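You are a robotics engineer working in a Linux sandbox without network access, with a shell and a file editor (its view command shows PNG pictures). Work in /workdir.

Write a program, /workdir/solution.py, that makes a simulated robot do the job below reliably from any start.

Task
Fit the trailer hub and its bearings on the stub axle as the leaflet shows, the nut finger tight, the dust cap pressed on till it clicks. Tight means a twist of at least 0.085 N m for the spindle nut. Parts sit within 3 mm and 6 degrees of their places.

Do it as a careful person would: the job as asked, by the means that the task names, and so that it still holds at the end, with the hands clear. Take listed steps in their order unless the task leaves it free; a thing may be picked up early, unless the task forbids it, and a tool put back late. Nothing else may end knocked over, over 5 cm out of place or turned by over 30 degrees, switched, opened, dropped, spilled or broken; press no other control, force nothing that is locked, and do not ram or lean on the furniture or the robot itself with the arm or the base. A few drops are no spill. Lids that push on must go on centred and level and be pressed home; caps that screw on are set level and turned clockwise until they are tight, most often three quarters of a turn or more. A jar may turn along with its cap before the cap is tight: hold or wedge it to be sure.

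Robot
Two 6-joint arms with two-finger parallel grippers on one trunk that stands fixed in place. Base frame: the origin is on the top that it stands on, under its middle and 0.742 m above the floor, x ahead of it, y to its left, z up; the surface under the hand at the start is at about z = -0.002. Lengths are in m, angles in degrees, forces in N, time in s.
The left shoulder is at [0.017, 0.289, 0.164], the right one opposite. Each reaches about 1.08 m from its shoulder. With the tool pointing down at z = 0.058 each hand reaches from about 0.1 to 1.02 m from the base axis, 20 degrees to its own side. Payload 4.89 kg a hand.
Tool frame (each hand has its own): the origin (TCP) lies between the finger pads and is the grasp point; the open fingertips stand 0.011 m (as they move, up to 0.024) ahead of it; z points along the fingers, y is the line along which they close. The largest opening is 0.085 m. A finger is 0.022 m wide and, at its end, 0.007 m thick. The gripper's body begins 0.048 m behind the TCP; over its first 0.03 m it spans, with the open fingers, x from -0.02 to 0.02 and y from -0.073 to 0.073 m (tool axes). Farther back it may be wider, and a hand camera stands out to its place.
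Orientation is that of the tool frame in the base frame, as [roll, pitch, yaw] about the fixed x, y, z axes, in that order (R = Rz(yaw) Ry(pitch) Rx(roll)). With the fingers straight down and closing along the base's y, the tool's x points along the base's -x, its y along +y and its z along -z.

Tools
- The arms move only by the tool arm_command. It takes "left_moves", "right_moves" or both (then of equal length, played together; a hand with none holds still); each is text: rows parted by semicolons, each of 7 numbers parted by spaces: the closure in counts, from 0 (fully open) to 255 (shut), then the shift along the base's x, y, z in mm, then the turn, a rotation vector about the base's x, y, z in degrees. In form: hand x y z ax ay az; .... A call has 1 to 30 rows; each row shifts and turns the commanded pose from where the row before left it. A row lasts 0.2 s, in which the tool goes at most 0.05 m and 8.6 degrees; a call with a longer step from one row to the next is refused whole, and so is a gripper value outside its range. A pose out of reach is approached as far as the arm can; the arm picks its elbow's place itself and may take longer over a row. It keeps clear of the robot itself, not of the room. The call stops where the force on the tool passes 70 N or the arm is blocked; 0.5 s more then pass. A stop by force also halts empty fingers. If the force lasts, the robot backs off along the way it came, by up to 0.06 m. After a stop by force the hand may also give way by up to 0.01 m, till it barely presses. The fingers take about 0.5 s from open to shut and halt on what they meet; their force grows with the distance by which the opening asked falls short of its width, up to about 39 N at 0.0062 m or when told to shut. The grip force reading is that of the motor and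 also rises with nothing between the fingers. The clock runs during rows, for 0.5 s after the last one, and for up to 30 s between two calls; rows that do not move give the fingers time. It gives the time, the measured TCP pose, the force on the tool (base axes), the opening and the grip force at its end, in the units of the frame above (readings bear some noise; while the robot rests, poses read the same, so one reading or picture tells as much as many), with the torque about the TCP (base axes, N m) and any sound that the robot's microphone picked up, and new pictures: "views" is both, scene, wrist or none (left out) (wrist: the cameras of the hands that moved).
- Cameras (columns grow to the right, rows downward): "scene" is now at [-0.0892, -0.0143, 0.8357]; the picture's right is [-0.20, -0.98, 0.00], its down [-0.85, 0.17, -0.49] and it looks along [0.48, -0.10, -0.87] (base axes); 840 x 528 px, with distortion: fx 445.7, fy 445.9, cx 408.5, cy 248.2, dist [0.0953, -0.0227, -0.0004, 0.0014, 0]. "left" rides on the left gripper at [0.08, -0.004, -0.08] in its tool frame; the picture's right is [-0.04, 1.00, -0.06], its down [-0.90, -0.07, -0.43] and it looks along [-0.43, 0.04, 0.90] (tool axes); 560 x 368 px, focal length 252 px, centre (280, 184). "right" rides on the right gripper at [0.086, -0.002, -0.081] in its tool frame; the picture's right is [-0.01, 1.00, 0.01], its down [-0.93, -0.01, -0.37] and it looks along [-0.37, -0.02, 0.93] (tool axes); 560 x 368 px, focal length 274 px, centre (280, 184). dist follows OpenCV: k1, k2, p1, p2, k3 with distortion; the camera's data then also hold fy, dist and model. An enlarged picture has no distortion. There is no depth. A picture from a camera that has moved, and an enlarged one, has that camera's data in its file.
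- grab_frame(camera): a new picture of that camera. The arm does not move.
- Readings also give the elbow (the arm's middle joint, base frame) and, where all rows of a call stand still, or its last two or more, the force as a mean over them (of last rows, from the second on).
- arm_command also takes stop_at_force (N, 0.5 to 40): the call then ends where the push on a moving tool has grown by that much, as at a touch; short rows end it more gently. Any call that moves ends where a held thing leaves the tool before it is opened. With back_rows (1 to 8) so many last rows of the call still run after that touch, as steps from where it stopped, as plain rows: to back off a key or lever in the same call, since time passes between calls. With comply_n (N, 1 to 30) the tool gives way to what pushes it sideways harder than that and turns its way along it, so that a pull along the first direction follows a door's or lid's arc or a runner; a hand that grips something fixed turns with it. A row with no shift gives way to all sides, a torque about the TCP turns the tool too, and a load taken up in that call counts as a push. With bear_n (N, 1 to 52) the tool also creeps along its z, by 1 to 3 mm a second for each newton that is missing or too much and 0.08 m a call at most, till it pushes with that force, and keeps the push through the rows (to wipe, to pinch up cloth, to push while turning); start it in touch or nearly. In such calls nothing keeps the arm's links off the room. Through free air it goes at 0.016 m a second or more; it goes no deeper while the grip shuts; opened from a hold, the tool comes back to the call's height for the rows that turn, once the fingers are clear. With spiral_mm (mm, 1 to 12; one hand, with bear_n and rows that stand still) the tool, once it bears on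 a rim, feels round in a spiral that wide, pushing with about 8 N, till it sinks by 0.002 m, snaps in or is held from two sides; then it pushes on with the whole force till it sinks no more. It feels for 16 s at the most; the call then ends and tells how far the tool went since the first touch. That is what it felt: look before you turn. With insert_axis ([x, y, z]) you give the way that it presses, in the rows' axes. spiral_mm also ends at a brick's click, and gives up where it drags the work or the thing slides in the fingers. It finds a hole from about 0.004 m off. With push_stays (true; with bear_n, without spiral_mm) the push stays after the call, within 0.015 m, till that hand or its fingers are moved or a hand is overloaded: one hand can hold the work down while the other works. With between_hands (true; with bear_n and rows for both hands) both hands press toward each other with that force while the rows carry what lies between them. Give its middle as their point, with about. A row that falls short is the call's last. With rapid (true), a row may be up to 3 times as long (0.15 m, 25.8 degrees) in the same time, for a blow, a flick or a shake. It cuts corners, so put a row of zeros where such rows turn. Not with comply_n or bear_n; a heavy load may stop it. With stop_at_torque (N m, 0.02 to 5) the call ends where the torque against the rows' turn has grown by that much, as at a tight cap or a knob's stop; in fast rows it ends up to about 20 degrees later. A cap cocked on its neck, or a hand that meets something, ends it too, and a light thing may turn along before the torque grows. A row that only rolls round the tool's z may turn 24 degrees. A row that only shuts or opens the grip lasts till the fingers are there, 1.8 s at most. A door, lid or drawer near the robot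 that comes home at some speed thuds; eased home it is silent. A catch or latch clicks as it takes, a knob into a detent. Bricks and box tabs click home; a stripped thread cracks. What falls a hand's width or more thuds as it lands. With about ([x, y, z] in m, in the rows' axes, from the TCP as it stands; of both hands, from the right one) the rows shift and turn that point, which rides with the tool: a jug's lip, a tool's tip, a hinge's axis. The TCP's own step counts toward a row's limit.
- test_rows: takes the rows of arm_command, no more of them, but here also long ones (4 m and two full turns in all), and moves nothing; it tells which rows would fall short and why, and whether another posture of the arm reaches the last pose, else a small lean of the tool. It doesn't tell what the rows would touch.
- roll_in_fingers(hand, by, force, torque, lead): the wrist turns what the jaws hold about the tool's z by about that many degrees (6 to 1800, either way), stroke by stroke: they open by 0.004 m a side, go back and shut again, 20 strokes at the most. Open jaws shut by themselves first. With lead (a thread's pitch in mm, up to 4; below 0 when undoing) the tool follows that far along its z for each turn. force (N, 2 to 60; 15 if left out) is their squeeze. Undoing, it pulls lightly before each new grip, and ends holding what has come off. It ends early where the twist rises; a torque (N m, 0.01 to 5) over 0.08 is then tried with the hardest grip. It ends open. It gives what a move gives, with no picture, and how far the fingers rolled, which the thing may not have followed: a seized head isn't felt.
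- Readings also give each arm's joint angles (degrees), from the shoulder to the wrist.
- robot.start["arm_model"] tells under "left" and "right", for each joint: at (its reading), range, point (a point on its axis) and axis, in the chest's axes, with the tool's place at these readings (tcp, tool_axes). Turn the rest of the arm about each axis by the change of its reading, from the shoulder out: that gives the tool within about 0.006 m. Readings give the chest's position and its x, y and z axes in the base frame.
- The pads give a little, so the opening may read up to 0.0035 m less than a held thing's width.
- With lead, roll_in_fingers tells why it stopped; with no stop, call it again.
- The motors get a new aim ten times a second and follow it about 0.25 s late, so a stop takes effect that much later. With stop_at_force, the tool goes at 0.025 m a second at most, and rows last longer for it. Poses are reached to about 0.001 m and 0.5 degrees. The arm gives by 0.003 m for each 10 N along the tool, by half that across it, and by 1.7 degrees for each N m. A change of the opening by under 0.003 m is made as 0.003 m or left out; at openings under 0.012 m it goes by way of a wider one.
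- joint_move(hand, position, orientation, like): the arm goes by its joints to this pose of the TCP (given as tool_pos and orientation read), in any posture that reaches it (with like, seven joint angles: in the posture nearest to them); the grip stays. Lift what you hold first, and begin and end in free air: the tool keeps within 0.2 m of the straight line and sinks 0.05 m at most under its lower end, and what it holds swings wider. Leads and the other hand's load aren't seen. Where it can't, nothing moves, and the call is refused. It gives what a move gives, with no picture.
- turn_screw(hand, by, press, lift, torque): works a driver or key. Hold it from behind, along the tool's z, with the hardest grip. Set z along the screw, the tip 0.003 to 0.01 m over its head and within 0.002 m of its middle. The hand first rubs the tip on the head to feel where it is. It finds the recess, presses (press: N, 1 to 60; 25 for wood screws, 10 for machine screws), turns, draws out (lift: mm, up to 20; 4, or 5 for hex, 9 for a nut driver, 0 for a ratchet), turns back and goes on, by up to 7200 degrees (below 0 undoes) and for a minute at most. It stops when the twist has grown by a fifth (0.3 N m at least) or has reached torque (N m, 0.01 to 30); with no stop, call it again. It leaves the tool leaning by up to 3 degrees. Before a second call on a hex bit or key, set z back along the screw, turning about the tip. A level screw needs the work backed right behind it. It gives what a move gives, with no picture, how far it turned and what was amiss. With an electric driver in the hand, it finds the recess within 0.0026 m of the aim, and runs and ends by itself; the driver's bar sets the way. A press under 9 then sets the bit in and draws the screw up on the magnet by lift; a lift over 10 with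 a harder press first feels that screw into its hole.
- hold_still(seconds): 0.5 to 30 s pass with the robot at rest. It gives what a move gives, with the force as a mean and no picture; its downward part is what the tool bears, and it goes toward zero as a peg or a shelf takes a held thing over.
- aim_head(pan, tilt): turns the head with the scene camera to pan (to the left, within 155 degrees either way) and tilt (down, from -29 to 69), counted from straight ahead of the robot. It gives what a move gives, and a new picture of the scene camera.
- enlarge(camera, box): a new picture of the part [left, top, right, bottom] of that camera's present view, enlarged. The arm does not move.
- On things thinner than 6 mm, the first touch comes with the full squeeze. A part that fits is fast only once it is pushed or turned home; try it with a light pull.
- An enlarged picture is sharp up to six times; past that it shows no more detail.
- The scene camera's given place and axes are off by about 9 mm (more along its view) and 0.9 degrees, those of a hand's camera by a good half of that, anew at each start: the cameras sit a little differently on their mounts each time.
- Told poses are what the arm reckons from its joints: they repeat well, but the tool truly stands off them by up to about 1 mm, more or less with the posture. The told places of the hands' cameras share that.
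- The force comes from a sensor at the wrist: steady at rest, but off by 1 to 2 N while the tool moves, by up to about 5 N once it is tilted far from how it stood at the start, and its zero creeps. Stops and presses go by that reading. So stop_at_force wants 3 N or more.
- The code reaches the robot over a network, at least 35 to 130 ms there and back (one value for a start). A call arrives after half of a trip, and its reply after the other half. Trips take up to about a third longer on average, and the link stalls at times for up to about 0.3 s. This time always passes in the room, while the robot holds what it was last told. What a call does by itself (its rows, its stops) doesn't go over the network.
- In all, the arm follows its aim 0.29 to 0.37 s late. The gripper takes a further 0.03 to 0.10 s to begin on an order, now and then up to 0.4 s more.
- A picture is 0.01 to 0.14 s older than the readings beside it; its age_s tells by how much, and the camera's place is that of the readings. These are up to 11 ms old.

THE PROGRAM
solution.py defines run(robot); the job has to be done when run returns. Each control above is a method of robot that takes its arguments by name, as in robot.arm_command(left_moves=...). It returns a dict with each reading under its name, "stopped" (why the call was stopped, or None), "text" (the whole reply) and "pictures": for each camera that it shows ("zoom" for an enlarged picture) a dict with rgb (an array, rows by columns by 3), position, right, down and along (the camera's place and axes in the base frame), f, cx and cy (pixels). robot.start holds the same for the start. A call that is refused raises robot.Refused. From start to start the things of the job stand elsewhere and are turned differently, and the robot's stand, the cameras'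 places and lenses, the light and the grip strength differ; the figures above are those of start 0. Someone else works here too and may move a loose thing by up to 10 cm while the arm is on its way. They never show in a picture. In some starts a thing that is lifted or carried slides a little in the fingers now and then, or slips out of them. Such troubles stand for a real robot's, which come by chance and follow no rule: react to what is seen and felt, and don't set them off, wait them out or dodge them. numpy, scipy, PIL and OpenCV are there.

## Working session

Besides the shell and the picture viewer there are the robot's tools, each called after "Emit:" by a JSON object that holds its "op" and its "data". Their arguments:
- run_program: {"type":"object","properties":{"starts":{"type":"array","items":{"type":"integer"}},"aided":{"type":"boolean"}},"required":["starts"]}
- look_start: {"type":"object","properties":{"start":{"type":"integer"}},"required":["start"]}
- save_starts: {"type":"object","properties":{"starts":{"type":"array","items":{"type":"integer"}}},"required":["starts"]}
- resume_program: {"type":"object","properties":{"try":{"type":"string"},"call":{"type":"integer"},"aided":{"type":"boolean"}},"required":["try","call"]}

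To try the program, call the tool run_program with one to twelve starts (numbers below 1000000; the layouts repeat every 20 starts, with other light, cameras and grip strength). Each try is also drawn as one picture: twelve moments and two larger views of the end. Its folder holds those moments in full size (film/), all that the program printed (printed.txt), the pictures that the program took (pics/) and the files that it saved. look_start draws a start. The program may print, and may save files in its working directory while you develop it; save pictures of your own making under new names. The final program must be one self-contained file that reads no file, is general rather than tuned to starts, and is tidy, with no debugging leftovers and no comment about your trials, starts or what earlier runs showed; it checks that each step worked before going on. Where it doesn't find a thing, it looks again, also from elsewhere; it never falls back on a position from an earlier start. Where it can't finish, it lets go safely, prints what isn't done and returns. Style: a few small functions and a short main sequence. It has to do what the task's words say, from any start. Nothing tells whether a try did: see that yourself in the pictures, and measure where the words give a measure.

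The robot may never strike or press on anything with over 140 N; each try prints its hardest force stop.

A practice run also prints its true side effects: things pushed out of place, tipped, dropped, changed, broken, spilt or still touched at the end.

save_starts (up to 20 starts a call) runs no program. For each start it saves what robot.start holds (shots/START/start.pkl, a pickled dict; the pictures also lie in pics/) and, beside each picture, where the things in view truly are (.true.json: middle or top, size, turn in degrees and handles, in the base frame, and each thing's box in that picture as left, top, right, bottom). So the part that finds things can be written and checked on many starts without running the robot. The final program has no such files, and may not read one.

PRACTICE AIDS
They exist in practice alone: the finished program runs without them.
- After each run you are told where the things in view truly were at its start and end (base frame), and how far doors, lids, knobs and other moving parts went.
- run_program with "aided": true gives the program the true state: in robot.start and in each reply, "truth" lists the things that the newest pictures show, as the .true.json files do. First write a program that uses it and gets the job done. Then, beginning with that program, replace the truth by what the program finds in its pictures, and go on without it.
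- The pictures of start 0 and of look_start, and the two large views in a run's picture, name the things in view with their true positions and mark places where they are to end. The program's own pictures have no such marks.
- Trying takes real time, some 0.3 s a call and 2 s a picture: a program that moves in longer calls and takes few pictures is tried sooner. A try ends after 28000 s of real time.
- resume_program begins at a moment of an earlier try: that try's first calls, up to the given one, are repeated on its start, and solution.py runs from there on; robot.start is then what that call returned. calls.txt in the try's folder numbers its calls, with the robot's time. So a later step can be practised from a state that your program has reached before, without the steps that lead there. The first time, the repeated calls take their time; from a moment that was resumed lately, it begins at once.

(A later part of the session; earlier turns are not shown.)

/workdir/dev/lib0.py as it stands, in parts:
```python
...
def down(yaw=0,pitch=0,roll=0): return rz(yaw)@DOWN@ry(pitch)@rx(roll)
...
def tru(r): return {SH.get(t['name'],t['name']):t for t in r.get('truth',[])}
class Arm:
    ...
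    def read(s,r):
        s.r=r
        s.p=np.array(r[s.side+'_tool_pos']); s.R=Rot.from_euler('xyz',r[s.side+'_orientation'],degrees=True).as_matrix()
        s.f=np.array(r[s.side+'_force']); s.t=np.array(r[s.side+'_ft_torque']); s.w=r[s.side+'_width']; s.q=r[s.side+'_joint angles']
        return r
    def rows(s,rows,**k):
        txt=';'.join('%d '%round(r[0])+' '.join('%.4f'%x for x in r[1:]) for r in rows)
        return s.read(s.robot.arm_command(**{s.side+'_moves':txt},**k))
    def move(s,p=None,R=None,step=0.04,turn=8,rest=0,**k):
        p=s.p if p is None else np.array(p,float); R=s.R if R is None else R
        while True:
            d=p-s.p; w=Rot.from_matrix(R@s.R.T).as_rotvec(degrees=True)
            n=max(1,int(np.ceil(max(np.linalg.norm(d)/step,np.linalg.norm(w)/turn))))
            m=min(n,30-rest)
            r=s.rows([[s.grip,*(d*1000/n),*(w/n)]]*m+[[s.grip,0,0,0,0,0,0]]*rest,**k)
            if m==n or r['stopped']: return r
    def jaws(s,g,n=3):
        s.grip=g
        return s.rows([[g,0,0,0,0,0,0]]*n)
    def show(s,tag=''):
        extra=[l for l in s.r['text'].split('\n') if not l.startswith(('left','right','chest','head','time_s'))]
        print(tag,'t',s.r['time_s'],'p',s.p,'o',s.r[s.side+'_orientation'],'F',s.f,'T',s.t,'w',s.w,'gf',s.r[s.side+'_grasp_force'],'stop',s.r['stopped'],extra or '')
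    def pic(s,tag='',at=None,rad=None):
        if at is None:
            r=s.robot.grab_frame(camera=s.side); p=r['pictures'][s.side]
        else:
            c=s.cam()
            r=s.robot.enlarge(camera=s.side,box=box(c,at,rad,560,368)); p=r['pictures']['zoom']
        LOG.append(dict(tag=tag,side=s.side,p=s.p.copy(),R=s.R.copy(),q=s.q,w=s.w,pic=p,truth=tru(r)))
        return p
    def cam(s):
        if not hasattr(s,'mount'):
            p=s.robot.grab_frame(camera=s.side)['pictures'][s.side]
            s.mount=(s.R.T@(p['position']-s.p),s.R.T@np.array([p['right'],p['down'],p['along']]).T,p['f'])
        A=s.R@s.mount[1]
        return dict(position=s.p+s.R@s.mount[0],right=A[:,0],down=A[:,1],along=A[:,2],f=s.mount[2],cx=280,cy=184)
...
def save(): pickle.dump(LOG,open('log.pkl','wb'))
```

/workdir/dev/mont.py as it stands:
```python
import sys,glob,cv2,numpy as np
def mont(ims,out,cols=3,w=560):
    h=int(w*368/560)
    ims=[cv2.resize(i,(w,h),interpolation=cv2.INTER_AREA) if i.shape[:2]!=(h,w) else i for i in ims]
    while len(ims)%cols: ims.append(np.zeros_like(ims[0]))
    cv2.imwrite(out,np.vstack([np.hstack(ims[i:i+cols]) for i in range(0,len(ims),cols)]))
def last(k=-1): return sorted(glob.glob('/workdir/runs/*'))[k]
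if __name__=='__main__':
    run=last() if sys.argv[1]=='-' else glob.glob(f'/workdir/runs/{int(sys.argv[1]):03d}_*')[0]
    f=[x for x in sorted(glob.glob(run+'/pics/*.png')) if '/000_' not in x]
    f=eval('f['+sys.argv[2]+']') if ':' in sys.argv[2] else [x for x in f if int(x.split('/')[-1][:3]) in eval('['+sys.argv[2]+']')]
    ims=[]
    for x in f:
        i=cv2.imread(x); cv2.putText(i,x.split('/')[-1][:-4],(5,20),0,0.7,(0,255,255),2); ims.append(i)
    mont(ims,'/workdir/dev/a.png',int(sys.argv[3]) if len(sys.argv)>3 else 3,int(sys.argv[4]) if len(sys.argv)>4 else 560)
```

View /workdir/dev/a.png

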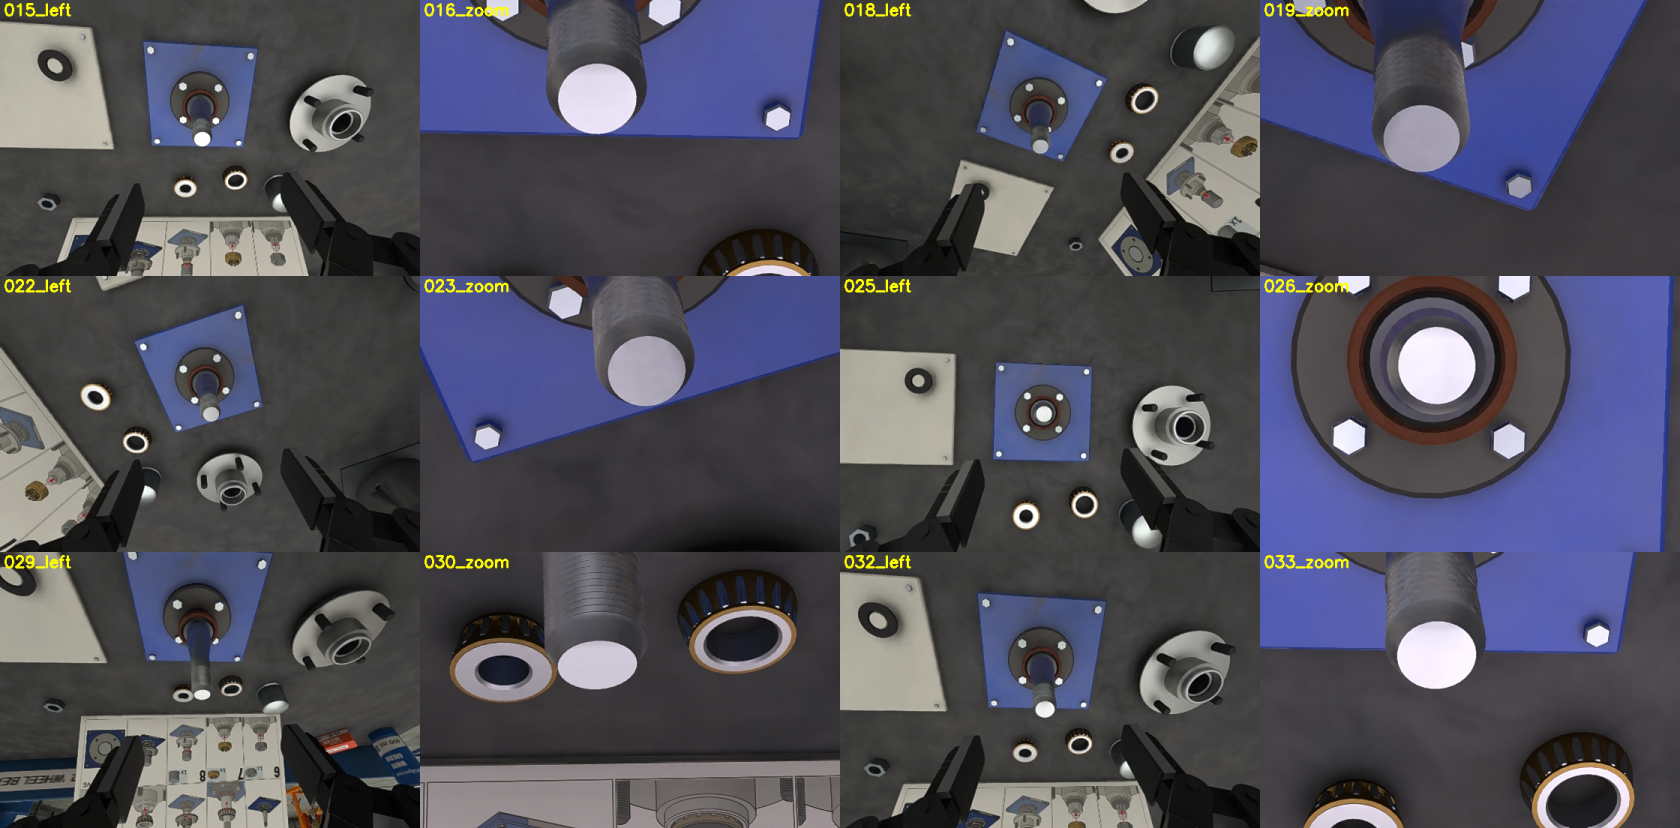

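```bash
cd /workdir && cat > dev/ba0.py <<'EOF'
import pickle,sys,numpy as np,cv2,glob
from scipy.optimize import least_squares
from scipy.spatial.transform import Rotation as Rot
np.set_printoptions(precision=4,suppress=True,linewidth=160)
def blobs(p,amin,amax):
    g=p['rgb'].min(2)
    out=[]
    n,lab,st,c=cv2.connectedComponentsWithStats((g>(135 if amin<100 else 145)).astype(np.uint8))
    for i in range(1,n):
        if amin<st[i,4]<amax and st[i,4]>0.55*st[i,2]*st[i,3]: out.append([*c[i],st[i,4]])
    return np.array(out)
def proj(p,X,x):
    A=np.array([p['right'],p['down'],p['along']]).T
    d=((X-p['position'])@A-x[:3])@Rot.from_rotvec(x[3:6]).as_matrix()
    return d[...,:2]/d[...,2:]*p['f']*(1+x[6])+[p['cx']-0.5,p['cy']-0.5]
def ba(L,freef=0,verbose=True):
    c=np.array([0.345,0.04,0])
    X=np.array([[0,0,0.13]]+[[a*.062,b*.062,.012] for a in(-1,1) for b in (-1,1)]+[[a*.022,b*.022,.02] for a in(-1,1) for b in (-1,1)])+c
    x=np.zeros(7)
    for it,tol in enumerate([14,5,2]):
        obs=[]
        for l in L:
            p=l['pic']
            if l['tag']=='axle': B=blobs(p,15,600); k=1; ids=range(1,9)
            elif l['tag']=='tip': B=blobs(p,4000,90000); k=p['f']/252; ids=[0]
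            else: continue
            if not len(B): continue
            for j in ids:
                u=proj(p,X[j],x); d=np.linalg.norm(B[:,:2]-u,axis=1)
                if d.min()<tol*k: obs.append((p,j,B[d.argmin(),:2],k))
        def res(v):
            return np.concatenate([(proj(p,v[7+3*j:10+3*j],v[:7])-u)/k*(3 if j==0 else 1) for p,j,u,k in obs]+[v[:3]/0.02,v[3:6]/0.04,[v[6]*(1 if freef else 1e5)]])
        r=least_squares(res,np.r_[x,X.ravel()],loss='soft_l1',f_scale=0.5,x_scale=0.001)
        x=r.x[:7]; X=r.x[7:].reshape(-1,3)
    if verbose:
        print(len(obs),'rms',np.sqrt(np.mean(r.fun**2)),x[:3]*1000,np.degrees(x[3:6]),x[6]); print(X*1000)
        print([np.round((proj(p,X[j],x)-u)/k,2) for p,j,u,k in obs if j==0])
    return x,X
if __name__=='__main__':
    L=pickle.load(open(glob.glob(f'runs/{int(sys.argv[1]):03d}*')[0]+'/log.pkl','rb'))
    ba(L); ba(L,1)
    for l in L[:4]:
        p=l['pic']; print(l['R'].T@(p['position']-l['p']),p['f'],p['cx'],p['cy'],p['rgb'].shape)
EOF
python3 dev/ba0.py 4
cat dev/lib0.py - > solution.py <<'EOF'
def run(robot):
    T=tru(robot.start)
    L=Arm(robot,'left'); Rr=Arm(robot,'right')
    L.cam(); Rr.cam()
    Rr.move([0.4,-0.35,0.35])
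    ax=np.array([0.345,0.04,0.13])
    L.move([0.345,0.04,0.25],down())
    for g in [0,50,100,125,150,175,200,225,255]:
        L.jaws(g,4); L.show(g)
        if g in (100,150,255): L.pic('fingers')
    L.jaws(0)
    L.move([0.26,0.04,0.2],down(0,-50))
    L.move([0.26,0.04,0.04],down(0,-50),rest=4); L.show()
    L.pic('axle'); L.pic('side',ax-[0,0,0.055],0.065)
    L.move([0.26,0.04,0.1]);L.move([0.25,0.23,0.1]);L.move([0.25,0.23,0.04],rest=4)
    L.pic('hub',T['hub']['centre'],0.05)
    L.move([0.26,0.23,0.2]); L.move([0.4,0.35,0.35],down())
    for n in ['retainer','nut','washer']:
        c=np.array(T[n]['centre'])
        Rr.move(c+[0,0,0.2],down(0 if n!='retainer' else 150));Rr.move(c+[0,0,0.05],rest=4); Rr.show(n)
        Rr.pic(n,c,0.02)
        Rr.move(c+[0,0,0.2])
    save()
EOF
```

```text
47 rms 0.23190591124830917 [0.8235 2.0805 1.1673] [-0.5141  0.2376 -0.1344] 2.8835340844052227e-10
[[   338.9513     35.5995    132.9139]
 [ -1800.9852 -11933.0824   2774.5402]
 [   281.6378    105.2001     14.3564]
 [   396.3166    -34.4197     14.8169]
 [   408.74       92.7124     14.8171]
 [   313.5758     14.4194     25.3887]
 [   318.0715     60.8834     25.4627]
 [   359.8675      9.9374     26.1809]
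 [   364.5118     56.4931     26.1332]]
[array([-0.07,  0.01]), array([0.01, 0.15]), array([-0.08,  0.03]), array([ 0.12, -0.09]), array([ 0.32, -0.09]), array([-0.1, -0. ])]
48 rms 0.22956240126073343 [0.8218 2.0838 0.9069] [-0.5125  0.2375 -0.1375] 0.0018115953142776
[[ 338.953    35.5998  132.9145]
 [1023.5773 2265.456  4558.391 ]
 [ 281.6876  105.1533   14.3776]
 [ 396.2597  -34.3268   14.9274]
 [ 408.6464   92.6441   14.9509]
 [ 313.6055   14.4404   25.4511]
 [ 318.0947   60.8626   25.5341]
 [ 359.8471    9.9723   26.2827]
 [ 364.4829   56.4746   26.2378]]
[array([-0.07,  0.01]), array([0.01, 0.15]), array([-0.08,  0.03]), array([ 0.12, -0.08]), array([ 0.32, -0.09]), array([-0.09, -0.01])]
[ 0.0816 -0.0053 -0.0794] 252.5 280.0 184.0 (368, 560, 3)
[ 0.0816 -0.0053 -0.0794] 1251.2 287.4 124.5 (368, 560, 3)
[ 0.0813 -0.0057 -0.0796] 252.5 280.0 184.0 (368, 560, 3)
[ 0.0813 -0.0057 -0.0796] 1238.8 277.5 127.6 (368, 560, 3)
```

Emit:
{"op": "run_program", "data": {"starts": [0], "aided": true}}

```text
start 0: the program ran to its end; ended at 51 s after 39 calls; force stops 0; side effects: none; picture: runs/005_start0/film.png
truly, at the start (base frame, m): large taper bearing middle [0.484, 0.091, 0.006], turned 43.0 degrees; trailer hub middle [0.371, 0.231, 0.026], turned 8.0 degrees; small taper bearing middle [0.494, 0.001, 0.006], turned 172.0 degrees; thrust washer middle [0.281, -0.139, 0.018], turned -96.0 degrees; nut retainer middle [0.208, -0.33, 0.006], turned 77.0 degrees; spindle nut middle [0.508, -0.245, 0.004], turned -145.0 degrees; dust cap middle [0.515, 0.174, 0.021], turned 87.0 degrees; leaflet middle [0.677, -0.012, 0.137], turned -96.0 degrees
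truly, at the end (base frame, m): large taper bearing middle [0.484, 0.091, 0.006], turned 43.0 degrees; trailer hub middle [0.371, 0.231, 0.026], turned 8.0 degrees; small taper bearing middle [0.494, 0.001, 0.006], turned 172.0 degrees; thrust washer middle [0.281, -0.139, 0.018], turned -96.0 degrees; nut retainer middle [0.208, -0.33, 0.006], turned 77.0 degrees; spindle nut middle [0.508, -0.245, 0.004], turned -145.0 degrees; dust cap middle [0.515, 0.174, 0.021], turned 87.0 degrees; leaflet middle [0.677, -0.012, 0.137], turned -96.0 degrees
0 t 5.4 p [0.3453 0.04   0.25  ] o [-179.9, 0.0, 180.0] F [ 0.8  0.2 -0.2] T [-0.01  0.11  0.  ] w 0.0853 gf 0.0 stop None 
50 t 7.0 p [0.3453 0.04   0.2499] o [-179.9, 0.0, 180.0] F [0.7 0.4 0.1] T [-0.03  0.11  0.01] w 0.0684 gf 0.0 stop None 
100 t 8.6 p [0.3453 0.04   0.2499] o [-179.9, 0.0, 180.0] F [ 0.5  0.3 -0.1] T [-0.03  0.08  0.01] w 0.0526 gf 0.0 stop None 
125 t 10.3 p [0.3452 0.04   0.2498] o [-179.9, 0.0, 180.0] F [ 0.5  0.1 -0.4] T [-0.01  0.09  0.01] w 0.0432 gf 0.0 stop None 
150 t 11.9 p [0.3452 0.04   0.2498] o [-179.9, 0.0, 180.0] F [ 0.6  0.1 -0.3] T [-0.01  0.09  0.  ] w 0.0353 gf 0.0 stop None 
175 t 13.6 p [0.3452 0.0399 0.2497] o [-179.9, 0.0, 180.0] F [0.6 0.3 0.2] T [-0.03  0.08  0.  ] w 0.0263 gf 0.1 stop None 
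200 t 15.3 p [0.3452 0.0399 0.2497] o [-179.9, 0.0, 180.0] F [ 0.8  0.3 -0.2] T [-0.03  0.12  0.  ] w 0.0184 gf 0.0 stop None 
225 t 16.9 p [0.3452 0.04   0.2496] o [-179.9, 0.0, 180.0] F [ 0.7  0.  -0.2] T [0.01 0.11 0.02] w 0.0104 gf 0.1 stop None 
255 t 18.7 p [0.3452 0.0399 0.2496] o [-179.9, 0.0, 180.0] F [0.8 0.  0.1] T [0.01 0.12 0.01] w 0.0 gf 28.8 stop None 
 t 25.1 p [0.2601 0.0398 0.0391] o [179.9, 49.9, -179.9] F [-0.1 -1.4  0. ] T [0.13 0.06 0.12] w 0.0853 gf 0.0 stop None 
retainer t 35.7 p [ 0.2076 -0.3296  0.1485] o [-180.0, -0.1, -30.3] F [-0.6  0.1 -0.2] T [ 0.   -0.08  0.02] w 0.0853 gf 0.1 stop None 
nut t 43.5 p [ 0.5075 -0.2451  0.054 ] o [-179.9, 0.2, -179.7] F [-1.1  0.5 -0.2] T [-0.05 -0.14  0.01] w 0.0853 gf 0.0 stop None 
washer t 49.2 p [ 0.2816 -0.1388  0.0679] o [-179.8, 0.1, 179.7] F [-0.4  0.4 -0.3] T [-0.04 -0.05  0.01] w 0.0853 gf 0.0 stop None
```

```bash
cd /workdir && python3 dev/mont.py - 2: 3 560
```

```text
(no output)
```

View /workdir/dev/a.png

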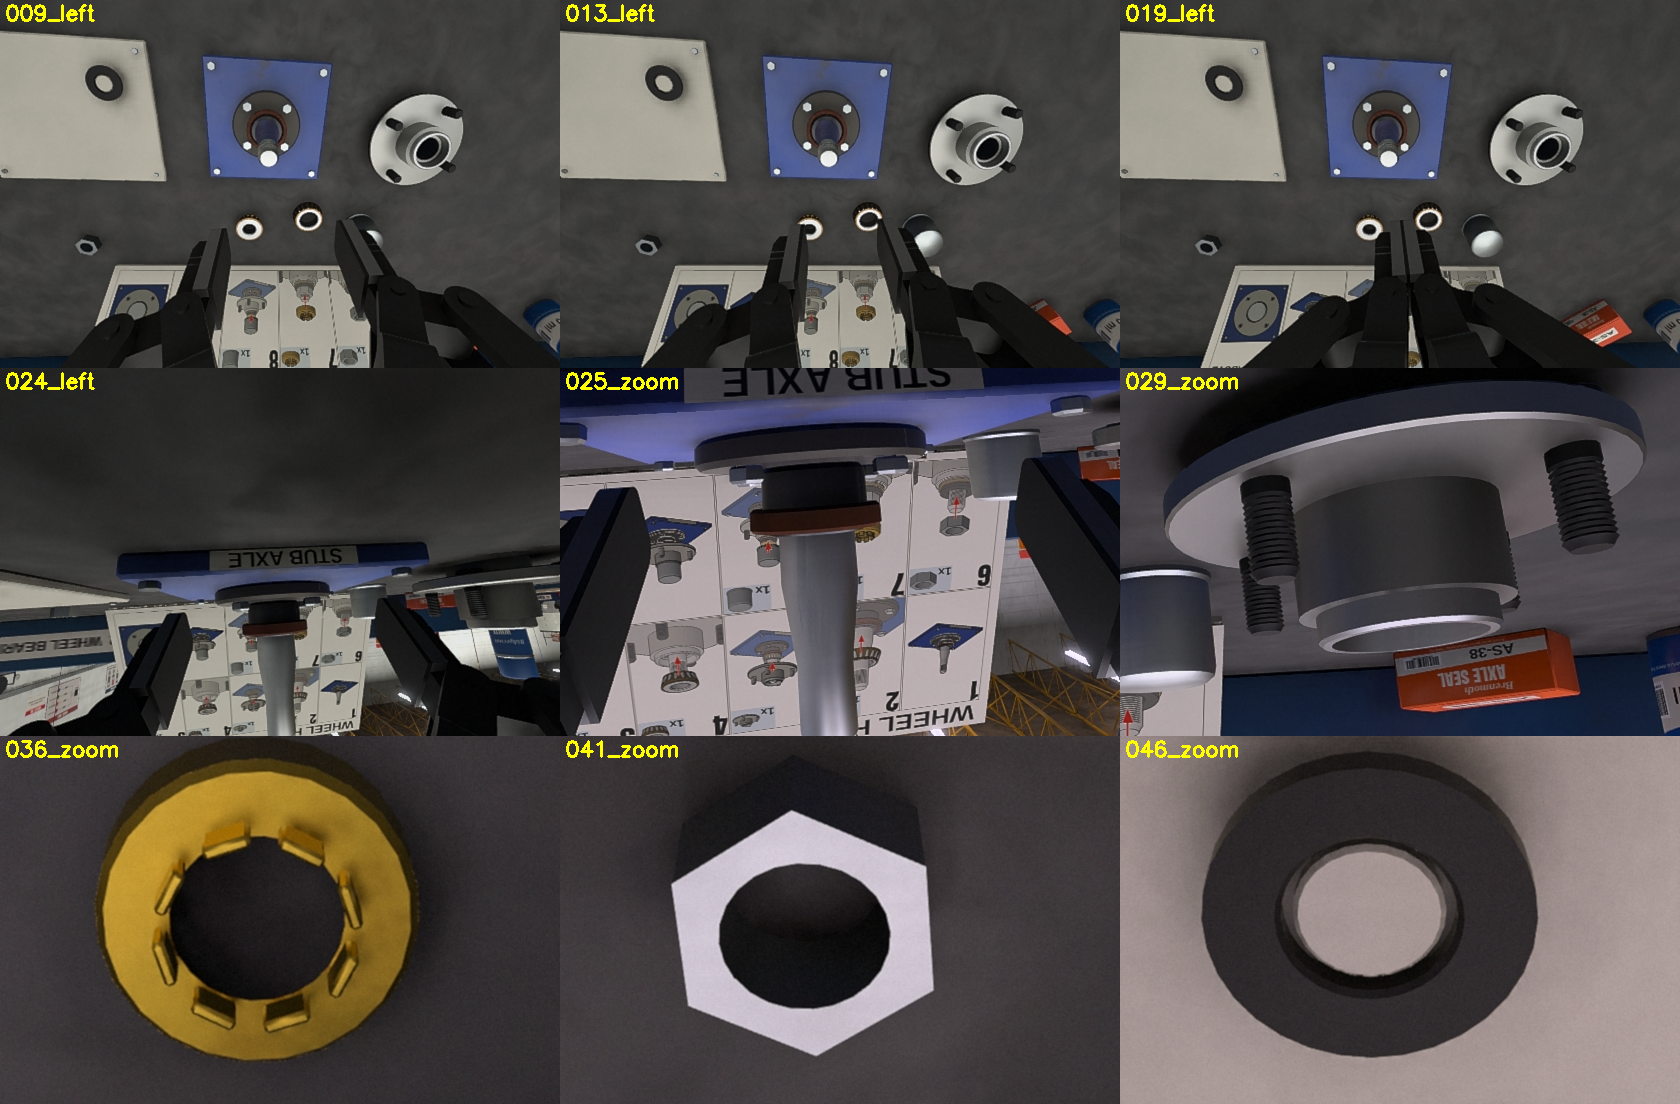

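```bash
cd /workdir && cat dev/lib0.py - > solution.py <<'EOF'
def run(robot):
    T=tru(robot.start)
    L=Arm(robot,'left'); Rr=Arm(robot,'right')
    r=robot.test_rows(right_moves='0 -326 -156 -100 0 0 0; 0 0 0 -220 0 0 0'); print(r)
    r=robot.test_rows(right_moves='0 -126 0 -100 0 0 0; 0 0 0 -220 0 0 0'); print({k:v for k,v in r.items() if k!='truth'})
    r=robot.test_rows(right_moves='0 -126 0 -100 0 0 170; 0 0 0 -220 0 0 0'); print({k:v for k,v in r.items() if k!='truth'})
    r=robot.test_rows(left_moves='0 -242 -480 -200 0 0 0; 0 0 0 -200 0 0 0'); print({k:v for k,v in r.items() if k!='truth'})
    t=time.time()
    Rr.read(robot.joint_move(hand='right',position=[0.0,-0.79,0.35],orientation=[180,0,60],like=[-120,-20,0,105,85,90,0])); Rr.show('park'); print(Rr.q,time.time()-t)
    for tx in ['0 -242 -480 -200 0 0 -90; 0 0 0 -200 0 0 0','0 -242 -480 -200 0 0 0; 0 0 0 -200 0 0 0','0 -200 -426 -200 0 0 -90;0 -176 0 0 0 0 0; 0 0 0 -200 0 0 0','0 -340 -240 -200 0 0 0; 0 0 0 -200 0 0 0','0 -340 -240 -200 0 0 -130; 0 0 0 -200 0 0 0']:
        t=time.time()
        r=robot.test_rows(left_moves=tx); print(r['text'],time.time()-t)
    L.move([0.345,0.04,0.2],down(),rest=3); L.show('a')
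    c=np.array([0.345,0.04,0.2])*1000
    for d in [(0.2,0,0)]*4+[(-0.2,0,0)]*4+[(0,0.2,0)]*4+[(0,-0.2,0)]*5+[(0,0,-5),(0,0,-5),(0,0,5),(0,0,5),(20,0,0),(-20,0,0),(0,20,0),(0,-20,0),(0,-20,0),(0,20,0)]:
        L.rows([[0,*d,0,0,0]]+[[0]*7]*2); c+=d; print(d,np.round(L.p*1000-c,2),L.r['left_orientation'])
EOF
```

```text
(no output)
```

Emit:
{"op": "run_program", "data": {"starts": [0]}}

```text
start 0: the program ran to its end; ended at 40 s after 38 calls; force stops 0; side effects: none; picture: runs/006_start0/film.png
truly, at the start (base frame, m): large taper bearing middle [0.484, 0.091, 0.006], turned 43.0 degrees; trailer hub middle [0.371, 0.231, 0.026], turned 8.0 degrees; small taper bearing middle [0.494, 0.001, 0.006], turned 172.0 degrees; thrust washer middle [0.281, -0.139, 0.018], turned -96.0 degrees; nut retainer middle [0.208, -0.33, 0.006], turned 77.0 degrees; spindle nut middle [0.508, -0.245, 0.004], turned -145.0 degrees; dust cap middle [0.515, 0.174, 0.021], turned 87.0 degrees; leaflet middle [0.677, -0.012, 0.137], turned -96.0 degrees
truly, at the end (base frame, m): large taper bearing middle [0.484, 0.091, 0.006], turned 43.0 degrees; trailer hub middle [0.371, 0.231, 0.026], turned 8.0 degrees; small taper bearing middle [0.494, 0.001, 0.006], turned 172.0 degrees; thrust washer middle [0.281, -0.139, 0.018], turned -96.0 degrees; nut retainer middle [0.208, -0.33, 0.006], turned 77.0 degrees; spindle nut middle [0.508, -0.245, 0.004], turned -145.0 degrees; dust cap middle [0.515, 0.174, 0.021], turned 87.0 degrees; leaflet middle [0.677, -0.012, 0.137], turned -96.0 degrees
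'stopped': None, 'text': 'every row is in reach', 'every row is in reach': '', 'pictures': {}}
{'stopped': None, 'text': 'every row is in reach', 'every row is in reach': '', 'pictures': {}}
park t 3.6 p [ 0.     -0.79    0.3497] o [-179.9, -0.2, 59.8] F [-0.6  0.4 -0.1] T [-0.04 -0.07  0.  ] w 0.0853 gf 0.0 stop None 
[-120.1, -19.3, 0.0, 105.3, 85.9, 90.1, 0.1] 2.049811840057373
left hand would fall short: row 1, 2 (row 1: the arm would meet the other arm; short by 0.107 m and 17.0 degrees; another posture of the arm reaches the last pose) 0.17656540870666504
left hand would fall short: row 1, 2 (row 1: the arm would meet the other arm; short by 0.107 m and 0.0 degrees; another posture of the arm reaches the last pose) 0.17630267143249512
left hand would fall short: row 1, 2, 3 (row 1: the arm would meet the other arm; short by 0.033 m and 6.0 degrees; another posture of the arm reaches the last pose) 0.21296405792236328
every row is in reach 0.11415576934814453
every row is in reach 0.10499763488769531
a t 6.5 p [0.3453 0.0396 0.2007] o [-179.9, 0.0, -180.0] F [ 1.  -0.5  0.4] T [0.09 0.15 0.01] w 0.0853 gf 0.0 stop None 
(0.2, 0, 0) [ 0.1 -0.4  0.8] [-179.9, 0.0, 179.9]
(0.2, 0, 0) [ 0.  -0.4  0.8] [-179.9, 0.0, 179.9]
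(0.2, 0, 0) [-0.3 -0.4  0.8] [-179.9, 0.0, 179.9]
(0.2, 0, 0) [ 0.1 -0.6  0.6] [-179.9, 0.0, -180.0]
(-0.2, 0, 0) [ 0.3 -0.6  0.7] [-179.9, 0.0, -180.0]
(-0.2, 0, 0) [ 0.5 -0.6  0.6] [-179.9, 0.0, -180.0]
(-0.2, 0, 0) [ 0.1 -0.4  0.9] [-179.9, 0.0, 179.9]
(-0.2, 0, 0) [ 0.3 -0.4  0.9] [-179.9, 0.0, -180.0]
(0, 0.2, 0) [ 0.3 -0.6  0.9] [-179.9, 0.0, -180.0]
(0, 0.2, 0) [ 0.3 -0.8  0.9] [-179.9, 0.0, -180.0]
(0, 0.2, 0) [ 0.2 -0.   0.5] [-179.9, 0.0, -180.0]
(0, 0.2, 0) [ 0.2 -0.2  0.5] [-179.9, 0.0, -180.0]
(0, -0.2, 0) [ 0.2 -0.   0.5] [-179.9, 0.0, 179.9]
(0, -0.2, 0) [0.2 0.2 0.5] [-179.9, 0.0, -180.0]
(0, -0.2, 0) [ 0.1 -0.6  0.7] [-179.9, 0.0, 179.9]
(0, -0.2, 0) [ 0.1 -0.4  0.7] [-179.9, 0.0, 179.9]
(0, -0.2, 0) [ 0.1 -0.2  0.7] [-179.9, 0.0, 179.9]
(0, 0, -5) [ 0.3 -0.3  0.4] [-179.9, 0.1, -180.0]
(0, 0, -5) [-0.1 -0.3  0.1] [-179.9, 0.0, -180.0]
(0, 0, 5) [ 0.3 -0.4  0.6] [-179.9, 0.1, 179.9]
(0, 0, 5) [ 0.2 -0.4  0.9] [-179.9, 0.0, 179.9]
(20, 0, 0) [0.6 0.  0.3] [-179.9, 0.0, 179.9]
(-20, 0, 0) [ 0.7 -0.4  0. ] [-179.9, 0.0, 179.9]
(0, 20, 0) [-0.1 -0.6 -0.3] [-179.9, 0.0, 179.9]
(0, -20, 0) [-0.4 -0.2  0.3] [-179.9, 0.0, -180.0]
(0, -20, 0) [ 0.1 -0.4  0.4] [-179.9, 0.0, 179.9]
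(0, 20, 0) [ 0.2 -0.7  0.3] [-179.9, 0.0, -180.0]
```

```bash
cd /workdir && head -20 $(ls -d runs/* | tail -1)/printed.txt | cut -c1-900
```

```text
{'stopped': None, 'text': "right hand would fall short: row 2 (row 2: the arm would meet the robot's body; short by 0.136 m and 0.0 degrees; no clear posture reaches the last pose from here; it does with the tool turned by [-30.0, 0.0, 0.0] degrees about the base axes)", 'right hand would fall short': "row 2 (row 2: the arm would meet the robot's body; short by 0.136 m and 0.0 degrees; no clear posture reaches the last pose from here; it does with the tool turned by [-30.0, 0.0, 0.0] degrees about the base axes)", 'pictures': {}}
{'stopped': None, 'text': 'every row is in reach', 'every row is in reach': '', 'pictures': {}}
{'stopped': None, 'text': 'every row is in reach', 'every row is in reach': '', 'pictures': {}}
{'stopped': None, 'text': 'every row is in reach', 'every row is in reach': '', 'pictures': {}}
park t 3.6 p [ 0.     -0.79    0.3497] o [-179.9, -0.2, 59.8] F [-0.6  0.4 -0.1] T [-0.04 -0.07  0.  ] w 0.0853 gf 0.0 stop None 
[-120.1, -19.3, 0.0, 105.3, 85.9, 90.1, 0.1] 2.049811840057373
left hand would fall short: row 1, 2 (row 1: the arm would meet the other arm; short by 0.107 m and 17.0 degrees; another posture of the arm reaches the last pose) 0.17656540870666504
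left hand would fall short: row 1, 2 (row 1: the arm would meet the other arm; short by 0.107 m and 0.0 degrees; another posture of the arm reaches the last pose) 0.17630267143249512
left hand would fall short: row 1, 2, 3 (row 1: the arm would meet the other arm; short by 0.033 m and 6.0 degrees; another posture of the arm reaches the last pose) 0.21296405792236328
every row is in reach 0.11415576934814453
every row is in reach 0.10499763488769531
a t 6.5 p [0.3453 0.0396 0.2007] o [-179.9, 0.0, -180.0] F [ 1.  -0.5  0.4] T [0.09 0.15 0.01] w 0.0853 gf 0.0 stop None 
(0.2, 0, 0) [ 0.1 -0.4  0.8] [-179.9, 0.0, 179.9]
(0.2, 0, 0) [ 0.  -0.4  0.8] [-179.9, 0.0, 179.9]
(0.2, 0, 0) [-0.3 -0.4  0.8] [-179.9, 0.0, 179.9]
(0.2, 0, 0) [ 0.1 -0.6  0.6] [-179.9, 0.0, -180.0]
(-0.2, 0, 0) [ 0.3 -0.6  0.7] [-179.9, 0.0, -180.0]
(-0.2, 0, 0) [ 0.5 -0.6  0.6] [-179.9, 0.0, -180.0]
(-0.2, 0, 0) [ 0.1 -0.4  0.9] [-179.9, 0.0, 179.9]
(-0.2, 0, 0) [ 0.3 -0.4  0.9] [-179.9, 0.0, -180.0]
```

```bash
cd /workdir && cat dev/lib0.py - > solution.py <<'EOF'
def polar(side,th,rho,z):
    s=1 if side=='right' else -1
    t=np.radians(th)
    p=np.array([0.06+rho*np.cos(t)-0.134*np.sin(t),s*(-0.42+rho*np.sin(t)+0.134*np.cos(t)),z])
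    return p,down(s*th)
def test(A,poses):
    p,R=A.p,A.R; rows=[]
    for q,S in poses:
        rows.append('0 '+' '.join('%.2f'%x for x in [*(np.array(q)-p)*1000,*Rot.from_matrix(S@R.T).as_rotvec(degrees=True)])); p,R=np.array(q),S
    return A.robot.test_rows(**{A.side+'_moves':';'.join(rows)})['text']
def code(t):
    if 'every row' in t: return '.'
    return 'o' if 'other arm' in t else 'b' if 'body' in t else 's' if 'itself' in t else 'x'
def run(robot):
    L=Arm(robot,'left'); Rr=Arm(robot,'right')
    for pan in (-130,-80,80,130): robot.aim_head(pan=pan,tilt=35)
    for th in (-20,-50,-80,-120): Rr.move(*polar('right',th,0.5,0.3))
    Rr.move(*polar('right',-120,0.5,0.2)); print(Rr.q)
    L.move([0.33,0.0,0.25],down(-45))
    seen=set()
    out={}
    for yaw in (0,-90,-170):
        for x in np.arange(0.3,-0.06,-0.05):
            row=''
            for y in np.arange(0.45,-0.46,-0.05):
                t=test(L,[([0.33,0,0.25],down(yaw)),([x,y,0.25],down(yaw)),([x,y,0.022],down(yaw))]); row+=code(t)
                if code(t)=='x': seen.add(t[:100])
            out.setdefault('%5.2f'%x,[]).append(row)
    for k,v in out.items(): print(k,'   '.join(v))
    print(list(seen)[:5])
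EOF
```

```text
(no output)
```

Emit:
{"op": "run_program", "data": {"starts": [10], "aided": true}}

```text
start 10: the program ran to its end; ended at 77 s after 466 calls; force stops 0; side effects: none; picture: runs/007_start10/film.png
truly, at the start (base frame, m): large taper bearing middle [0.238, -0.227, 0.0], turned 130.0 degrees; trailer hub middle [0.195, 0.291, 0.019], turned -72.0 degrees; small taper bearing middle [0.249, -0.073, 0.008], turned -136.0 degrees; thrust washer middle [0.278, 0.016, 0.013], turned -92.0 degrees; nut retainer middle [0.454, -0.019, 0.0], turned -73.0 degrees; spindle nut middle [0.515, -0.128, -0.001], turned -147.0 degrees; dust cap middle [0.254, 0.1, 0.015], turned 150.0 degrees; leaflet middle [0.64, 0.152, 0.126], turned -82.0 degrees
truly, at the end (base frame, m): nut retainer middle [0.454, -0.019, 0.0], turned -73.0 degrees; spindle nut middle [0.515, -0.128, -0.001], turned -147.0 degrees; leaflet middle [0.64, 0.152, 0.126], turned -82.0 degrees
[-119.9, 4.8, 0.0, 106.9, 111.8, 90.2, 0.0]
 0.30 bbb..............ox   bbb...............x   xxx...............x
 0.25 bbbb.............oo   bbbb.............oo   xxxb.............oo
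 0.20 bbbbb...........ooo   bbbbb...........boo   xxxbb...........ooo
 0.15 bbbbbb.........oooo   bbbbbb..........ooo   xxxxbb..........ooo
 0.10 bxxxbb...b.....oooo   bbbbbb...b.....oooo   xxxxbb.........oooo
 0.05 bbbxbb..bbb...boooo   bbbbbb..bbb....oooo   xxxxbb..bbb...boooo
 0.00 xbxbbb.bbbbbb..oooo   bbbbbb..bbbbb...ooo   xxxbbb.bbbbbb..oooo
-0.05 bxbbbb..bbbbb...boo   bbbbbb..bbbbb...ooo   xxbbbb..bbbbb...boo
['left hand would fall short: row 2, 3 (row 2: joint 3 at its end (1 is at the shoulder); short by 0.0', 'left hand would fall short: row 2, 3 (row 2: joint 6 at its end (1 is at the shoulder); short by 0.1', "left hand would fall short: row 2, 3 (row 2: the arm can't take that pose from this posture; short b", 'left hand would fall short: row 2, 3 (row 2: joint 6 at its end (1 is at the shoulder); short by 0.2', 'left hand would fall short: row 2, 3 (row 2: joint 6 at its end (1 is at the shoulder); short by 0.0']
```

```bash
cd /workdir && python3 dev/mont.py - 0: 2 700
```

```text
(no output)
```

View /workdir/dev/a.png

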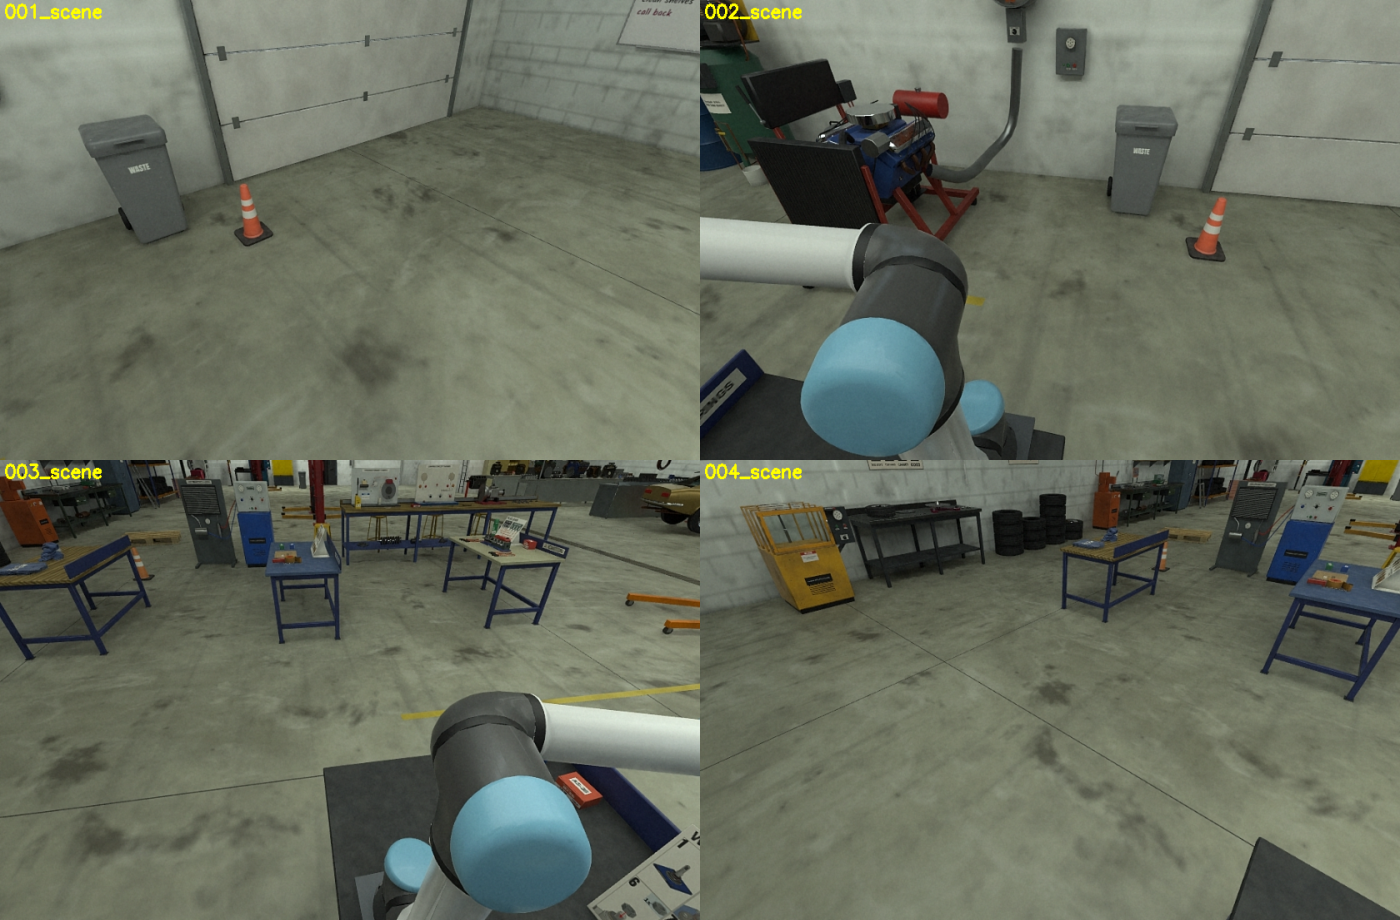

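```bash
cd /workdir && cat >> dev/lib0.py <<'EOF'
def polar(side,th,rho,z):
    s=1 if side=='right' else -1
    t=np.radians(th)
    p=np.array([0.06+rho*np.cos(t)-0.134*np.sin(t),s*(-0.42+rho*np.sin(t)+0.134*np.cos(t)),z])
    return p,down(s*th)
def test(A,poses):
    p,R=A.p,A.R; rows=[]
    for q,S in poses:
        rows.append('0 '+' '.join('%.2f'%x for x in [*(np.array(q)-p)*1000,*Rot.from_matrix(S@R.T).as_rotvec(degrees=True)])); p,R=np.array(q),S
    return A.robot.test_rows(**{A.side+'_moves':';'.join(rows)})['text']
def code(t):
    if 'every row' in t: return '.'
    return 'o' if 'other arm' in t else 'b' if 'body' in t else 's' if 'itself' in t else 'x'
EOF
cat dev/lib0.py - > solution.py <<'EOF'
def run(robot):
    T=tru(robot.start)
    L=Arm(robot,'left'); Rr=Arm(robot,'right')
    L.cam()
    for th in (-20,-50,-80,-120,-155): Rr.move(*polar('right',th,0.5,0.35))
    L.move([0.33,0.0,0.25],down(-45))
    for x,y in [(0.074,-0.276),(0.208,-0.33),(0.109,-0.089),(0.118,0.061)]:
        print(x,y,''.join(code(test(L,[([0.33,0,0.25],down(yaw)),([x,y,0.25],down(yaw)),([x,y,0.022],down(yaw))])) for yaw in range(60,-211,-30)))
    ax=np.array([0.339,0.0356,0.133])
    for yaw,pitch,z in [(0,0,0.2),(-70,0,0.2),(-140,0,0.2),(0,25,0.2),(0,-25,0.2),(70,0,0.2),(0,0,0.17)]:
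        R=down(yaw,pitch)
        L.move(ax-R[:,2]*(z-0.13),R,rest=5)
        L.pic('axle'); L.pic('tip',ax,0.025); L.pic('spindle',ax-[0,0,0.05],0.05)
    for yaw in (0,-50):
        R=down(yaw,-50); c=ax-[0,0,0.045]
        L.move(c-R[:,2]*0.1+[0,0,0.05],R);L.move(c-R[:,2]*0.1,R,rest=5);L.pic('spindle',c,0.055)
    for n in ['hub','cap','large','small','nut','washer','retainer']:
        c=np.array(T[n]['centre']); y0=0 if c[1]>-0.1 else -70
        for yaw,pitch in [(0,20),(-50,0),(50,0),(0,-40)]:
            R=down(y0+yaw,pitch); d=0.09 if n!='hub' else 0.12
            p=c-R[:,2]*d
            if pitch==20: L.move([*L.p[:2],0.22]);L.move([*p[:2],0.22],R)
            if pitch==-40 and n in('large','small','cap'): R=down(60 if n!='cap' else -75,-40); p=c-R[:,2]*d; L.move([*L.p[:2],0.22]);L.move([*p[:2],0.22],R)
            if pitch==-40 and n=='washer': R=down(0,-40); p=c-R[:,2]*d
            L.move(p,R,rest=5)
            if L.r['stopped'] or np.linalg.norm(L.p-p)>0.003: L.show(n)
            L.pic(n,c,max(T[n]['size'])*0.68)
    L.move([*L.p[:2],0.22])
    save()
EOF
```

```text
(no output)
```

Emit:
{"op": "run_program", "data": {"starts": [0], "aided": true}}

```text
start 0: the program ran to its end; ended at 181 s after 158 calls; force stops 0; side effects: none; picture: runs/008_start0/film.png
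truly, at the start (base frame, m): large taper bearing middle [0.484, 0.091, 0.006], turned 43.0 degrees; trailer hub middle [0.371, 0.231, 0.026], turned 8.0 degrees; small taper bearing middle [0.494, 0.001, 0.006], turned 172.0 degrees; thrust washer middle [0.281, -0.139, 0.018], turned -96.0 degrees; nut retainer middle [0.208, -0.33, 0.006], turned 77.0 degrees; spindle nut middle [0.508, -0.245, 0.004], turned -145.0 degrees; dust cap middle [0.515, 0.174, 0.021], turned 87.0 degrees; leaflet middle [0.677, -0.012, 0.137], turned -96.0 degrees
truly, at the end (base frame, m): large taper bearing middle [0.484, 0.091, 0.006], turned 43.0 degrees; trailer hub middle [0.371, 0.231, 0.026], turned 8.0 degrees; small taper bearing middle [0.494, 0.001, 0.006], turned 172.0 degrees; thrust washer middle [0.281, -0.139, 0.018], turned -96.0 degrees; nut retainer middle [0.208, -0.33, 0.006], turned 77.0 degrees; spindle nut middle [0.508, -0.245, 0.004], turned -145.0 degrees; dust cap middle [0.515, 0.174, 0.021], turned 87.0 degrees
0.074 -0.276 oboo...boo
0.208 -0.33 .o........
0.109 -0.089 ..........
0.118 0.061 ..........
hub t 65.8 p [0.3081 0.2309 0.1236] o [-176.8, 32.8, -169.1] F [ 0.6 -1.1 -0.1] T [0.16 0.12 0.07] w 0.0853 gf 0.0 stop None 
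nut t 134.8 p [ 0.5144 -0.259   0.1423] o [176.0, -17.6, 117.5] F [ 0.6 -1.3 -0.8] T [0.19 0.1  0.06] w 0.0853 gf 0.1 stop None
```

```bash
cd /workdir && sed -i 's/c=np.array(\[0.345,0.04,0\])/c=np.array([0.339,0.0356,0])/; s/X=np.array(\[\[0,0,0.13\]\].*/X=np.array([[0,0,0.133]]+[[a*.064,b*.064,.0145] for a in(-1,1) for b in (-1,1)]+[[a*.0233,b*.0233,.026] for a in(-1,1) for b in (-1,1)])@Rot.from_euler("z",-5.6,degrees=True).as_matrix().T+c/' dev/ba0.py && python3 dev/ba0.py 8 | head -12; cd dev; python3 -c "
import pickle,cv2
from mont import *
L=pickle.load(open(last()+'/log.pkl','rb'))
mont([l['pic']['rgb'][::-1,::-1,::-1] for l in L if l['tag'] not in ('axle','tip')][5:],'a.png',4,400)
"
```

```text
61 rms 0.20811591461904558 [0.987  1.6709 1.0854] [-0.5394  0.2058 -0.1801] -3.3179363420547897e-10
[[338.809   35.7131 132.5327]
 [269.1594 -22.089   13.8921]
 [281.4904 105.4106  13.871 ]
 [396.3827 -34.2709  14.5925]
 [408.92    92.9856  14.173 ]
 [313.4818  14.4475  24.8874]
 [317.9931  61.031   24.9225]
 [359.9751   9.8852  25.1995]
 [364.4926  56.5853  25.6461]]
[array([ 0.01, -0.42]), array([-0.05,  0.02]), array([ 0.09, -0.08]), array([0.  , 0.03]), array([-0.07,  0.07]), array([0.02, 0.16]), array([ 0.01, -0.02])]
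61 rms 0.20806599246825735 [0.9839 1.6678 1.2277] [-0.5407  0.2072 -0.1803] -0.0010098388641420254
```

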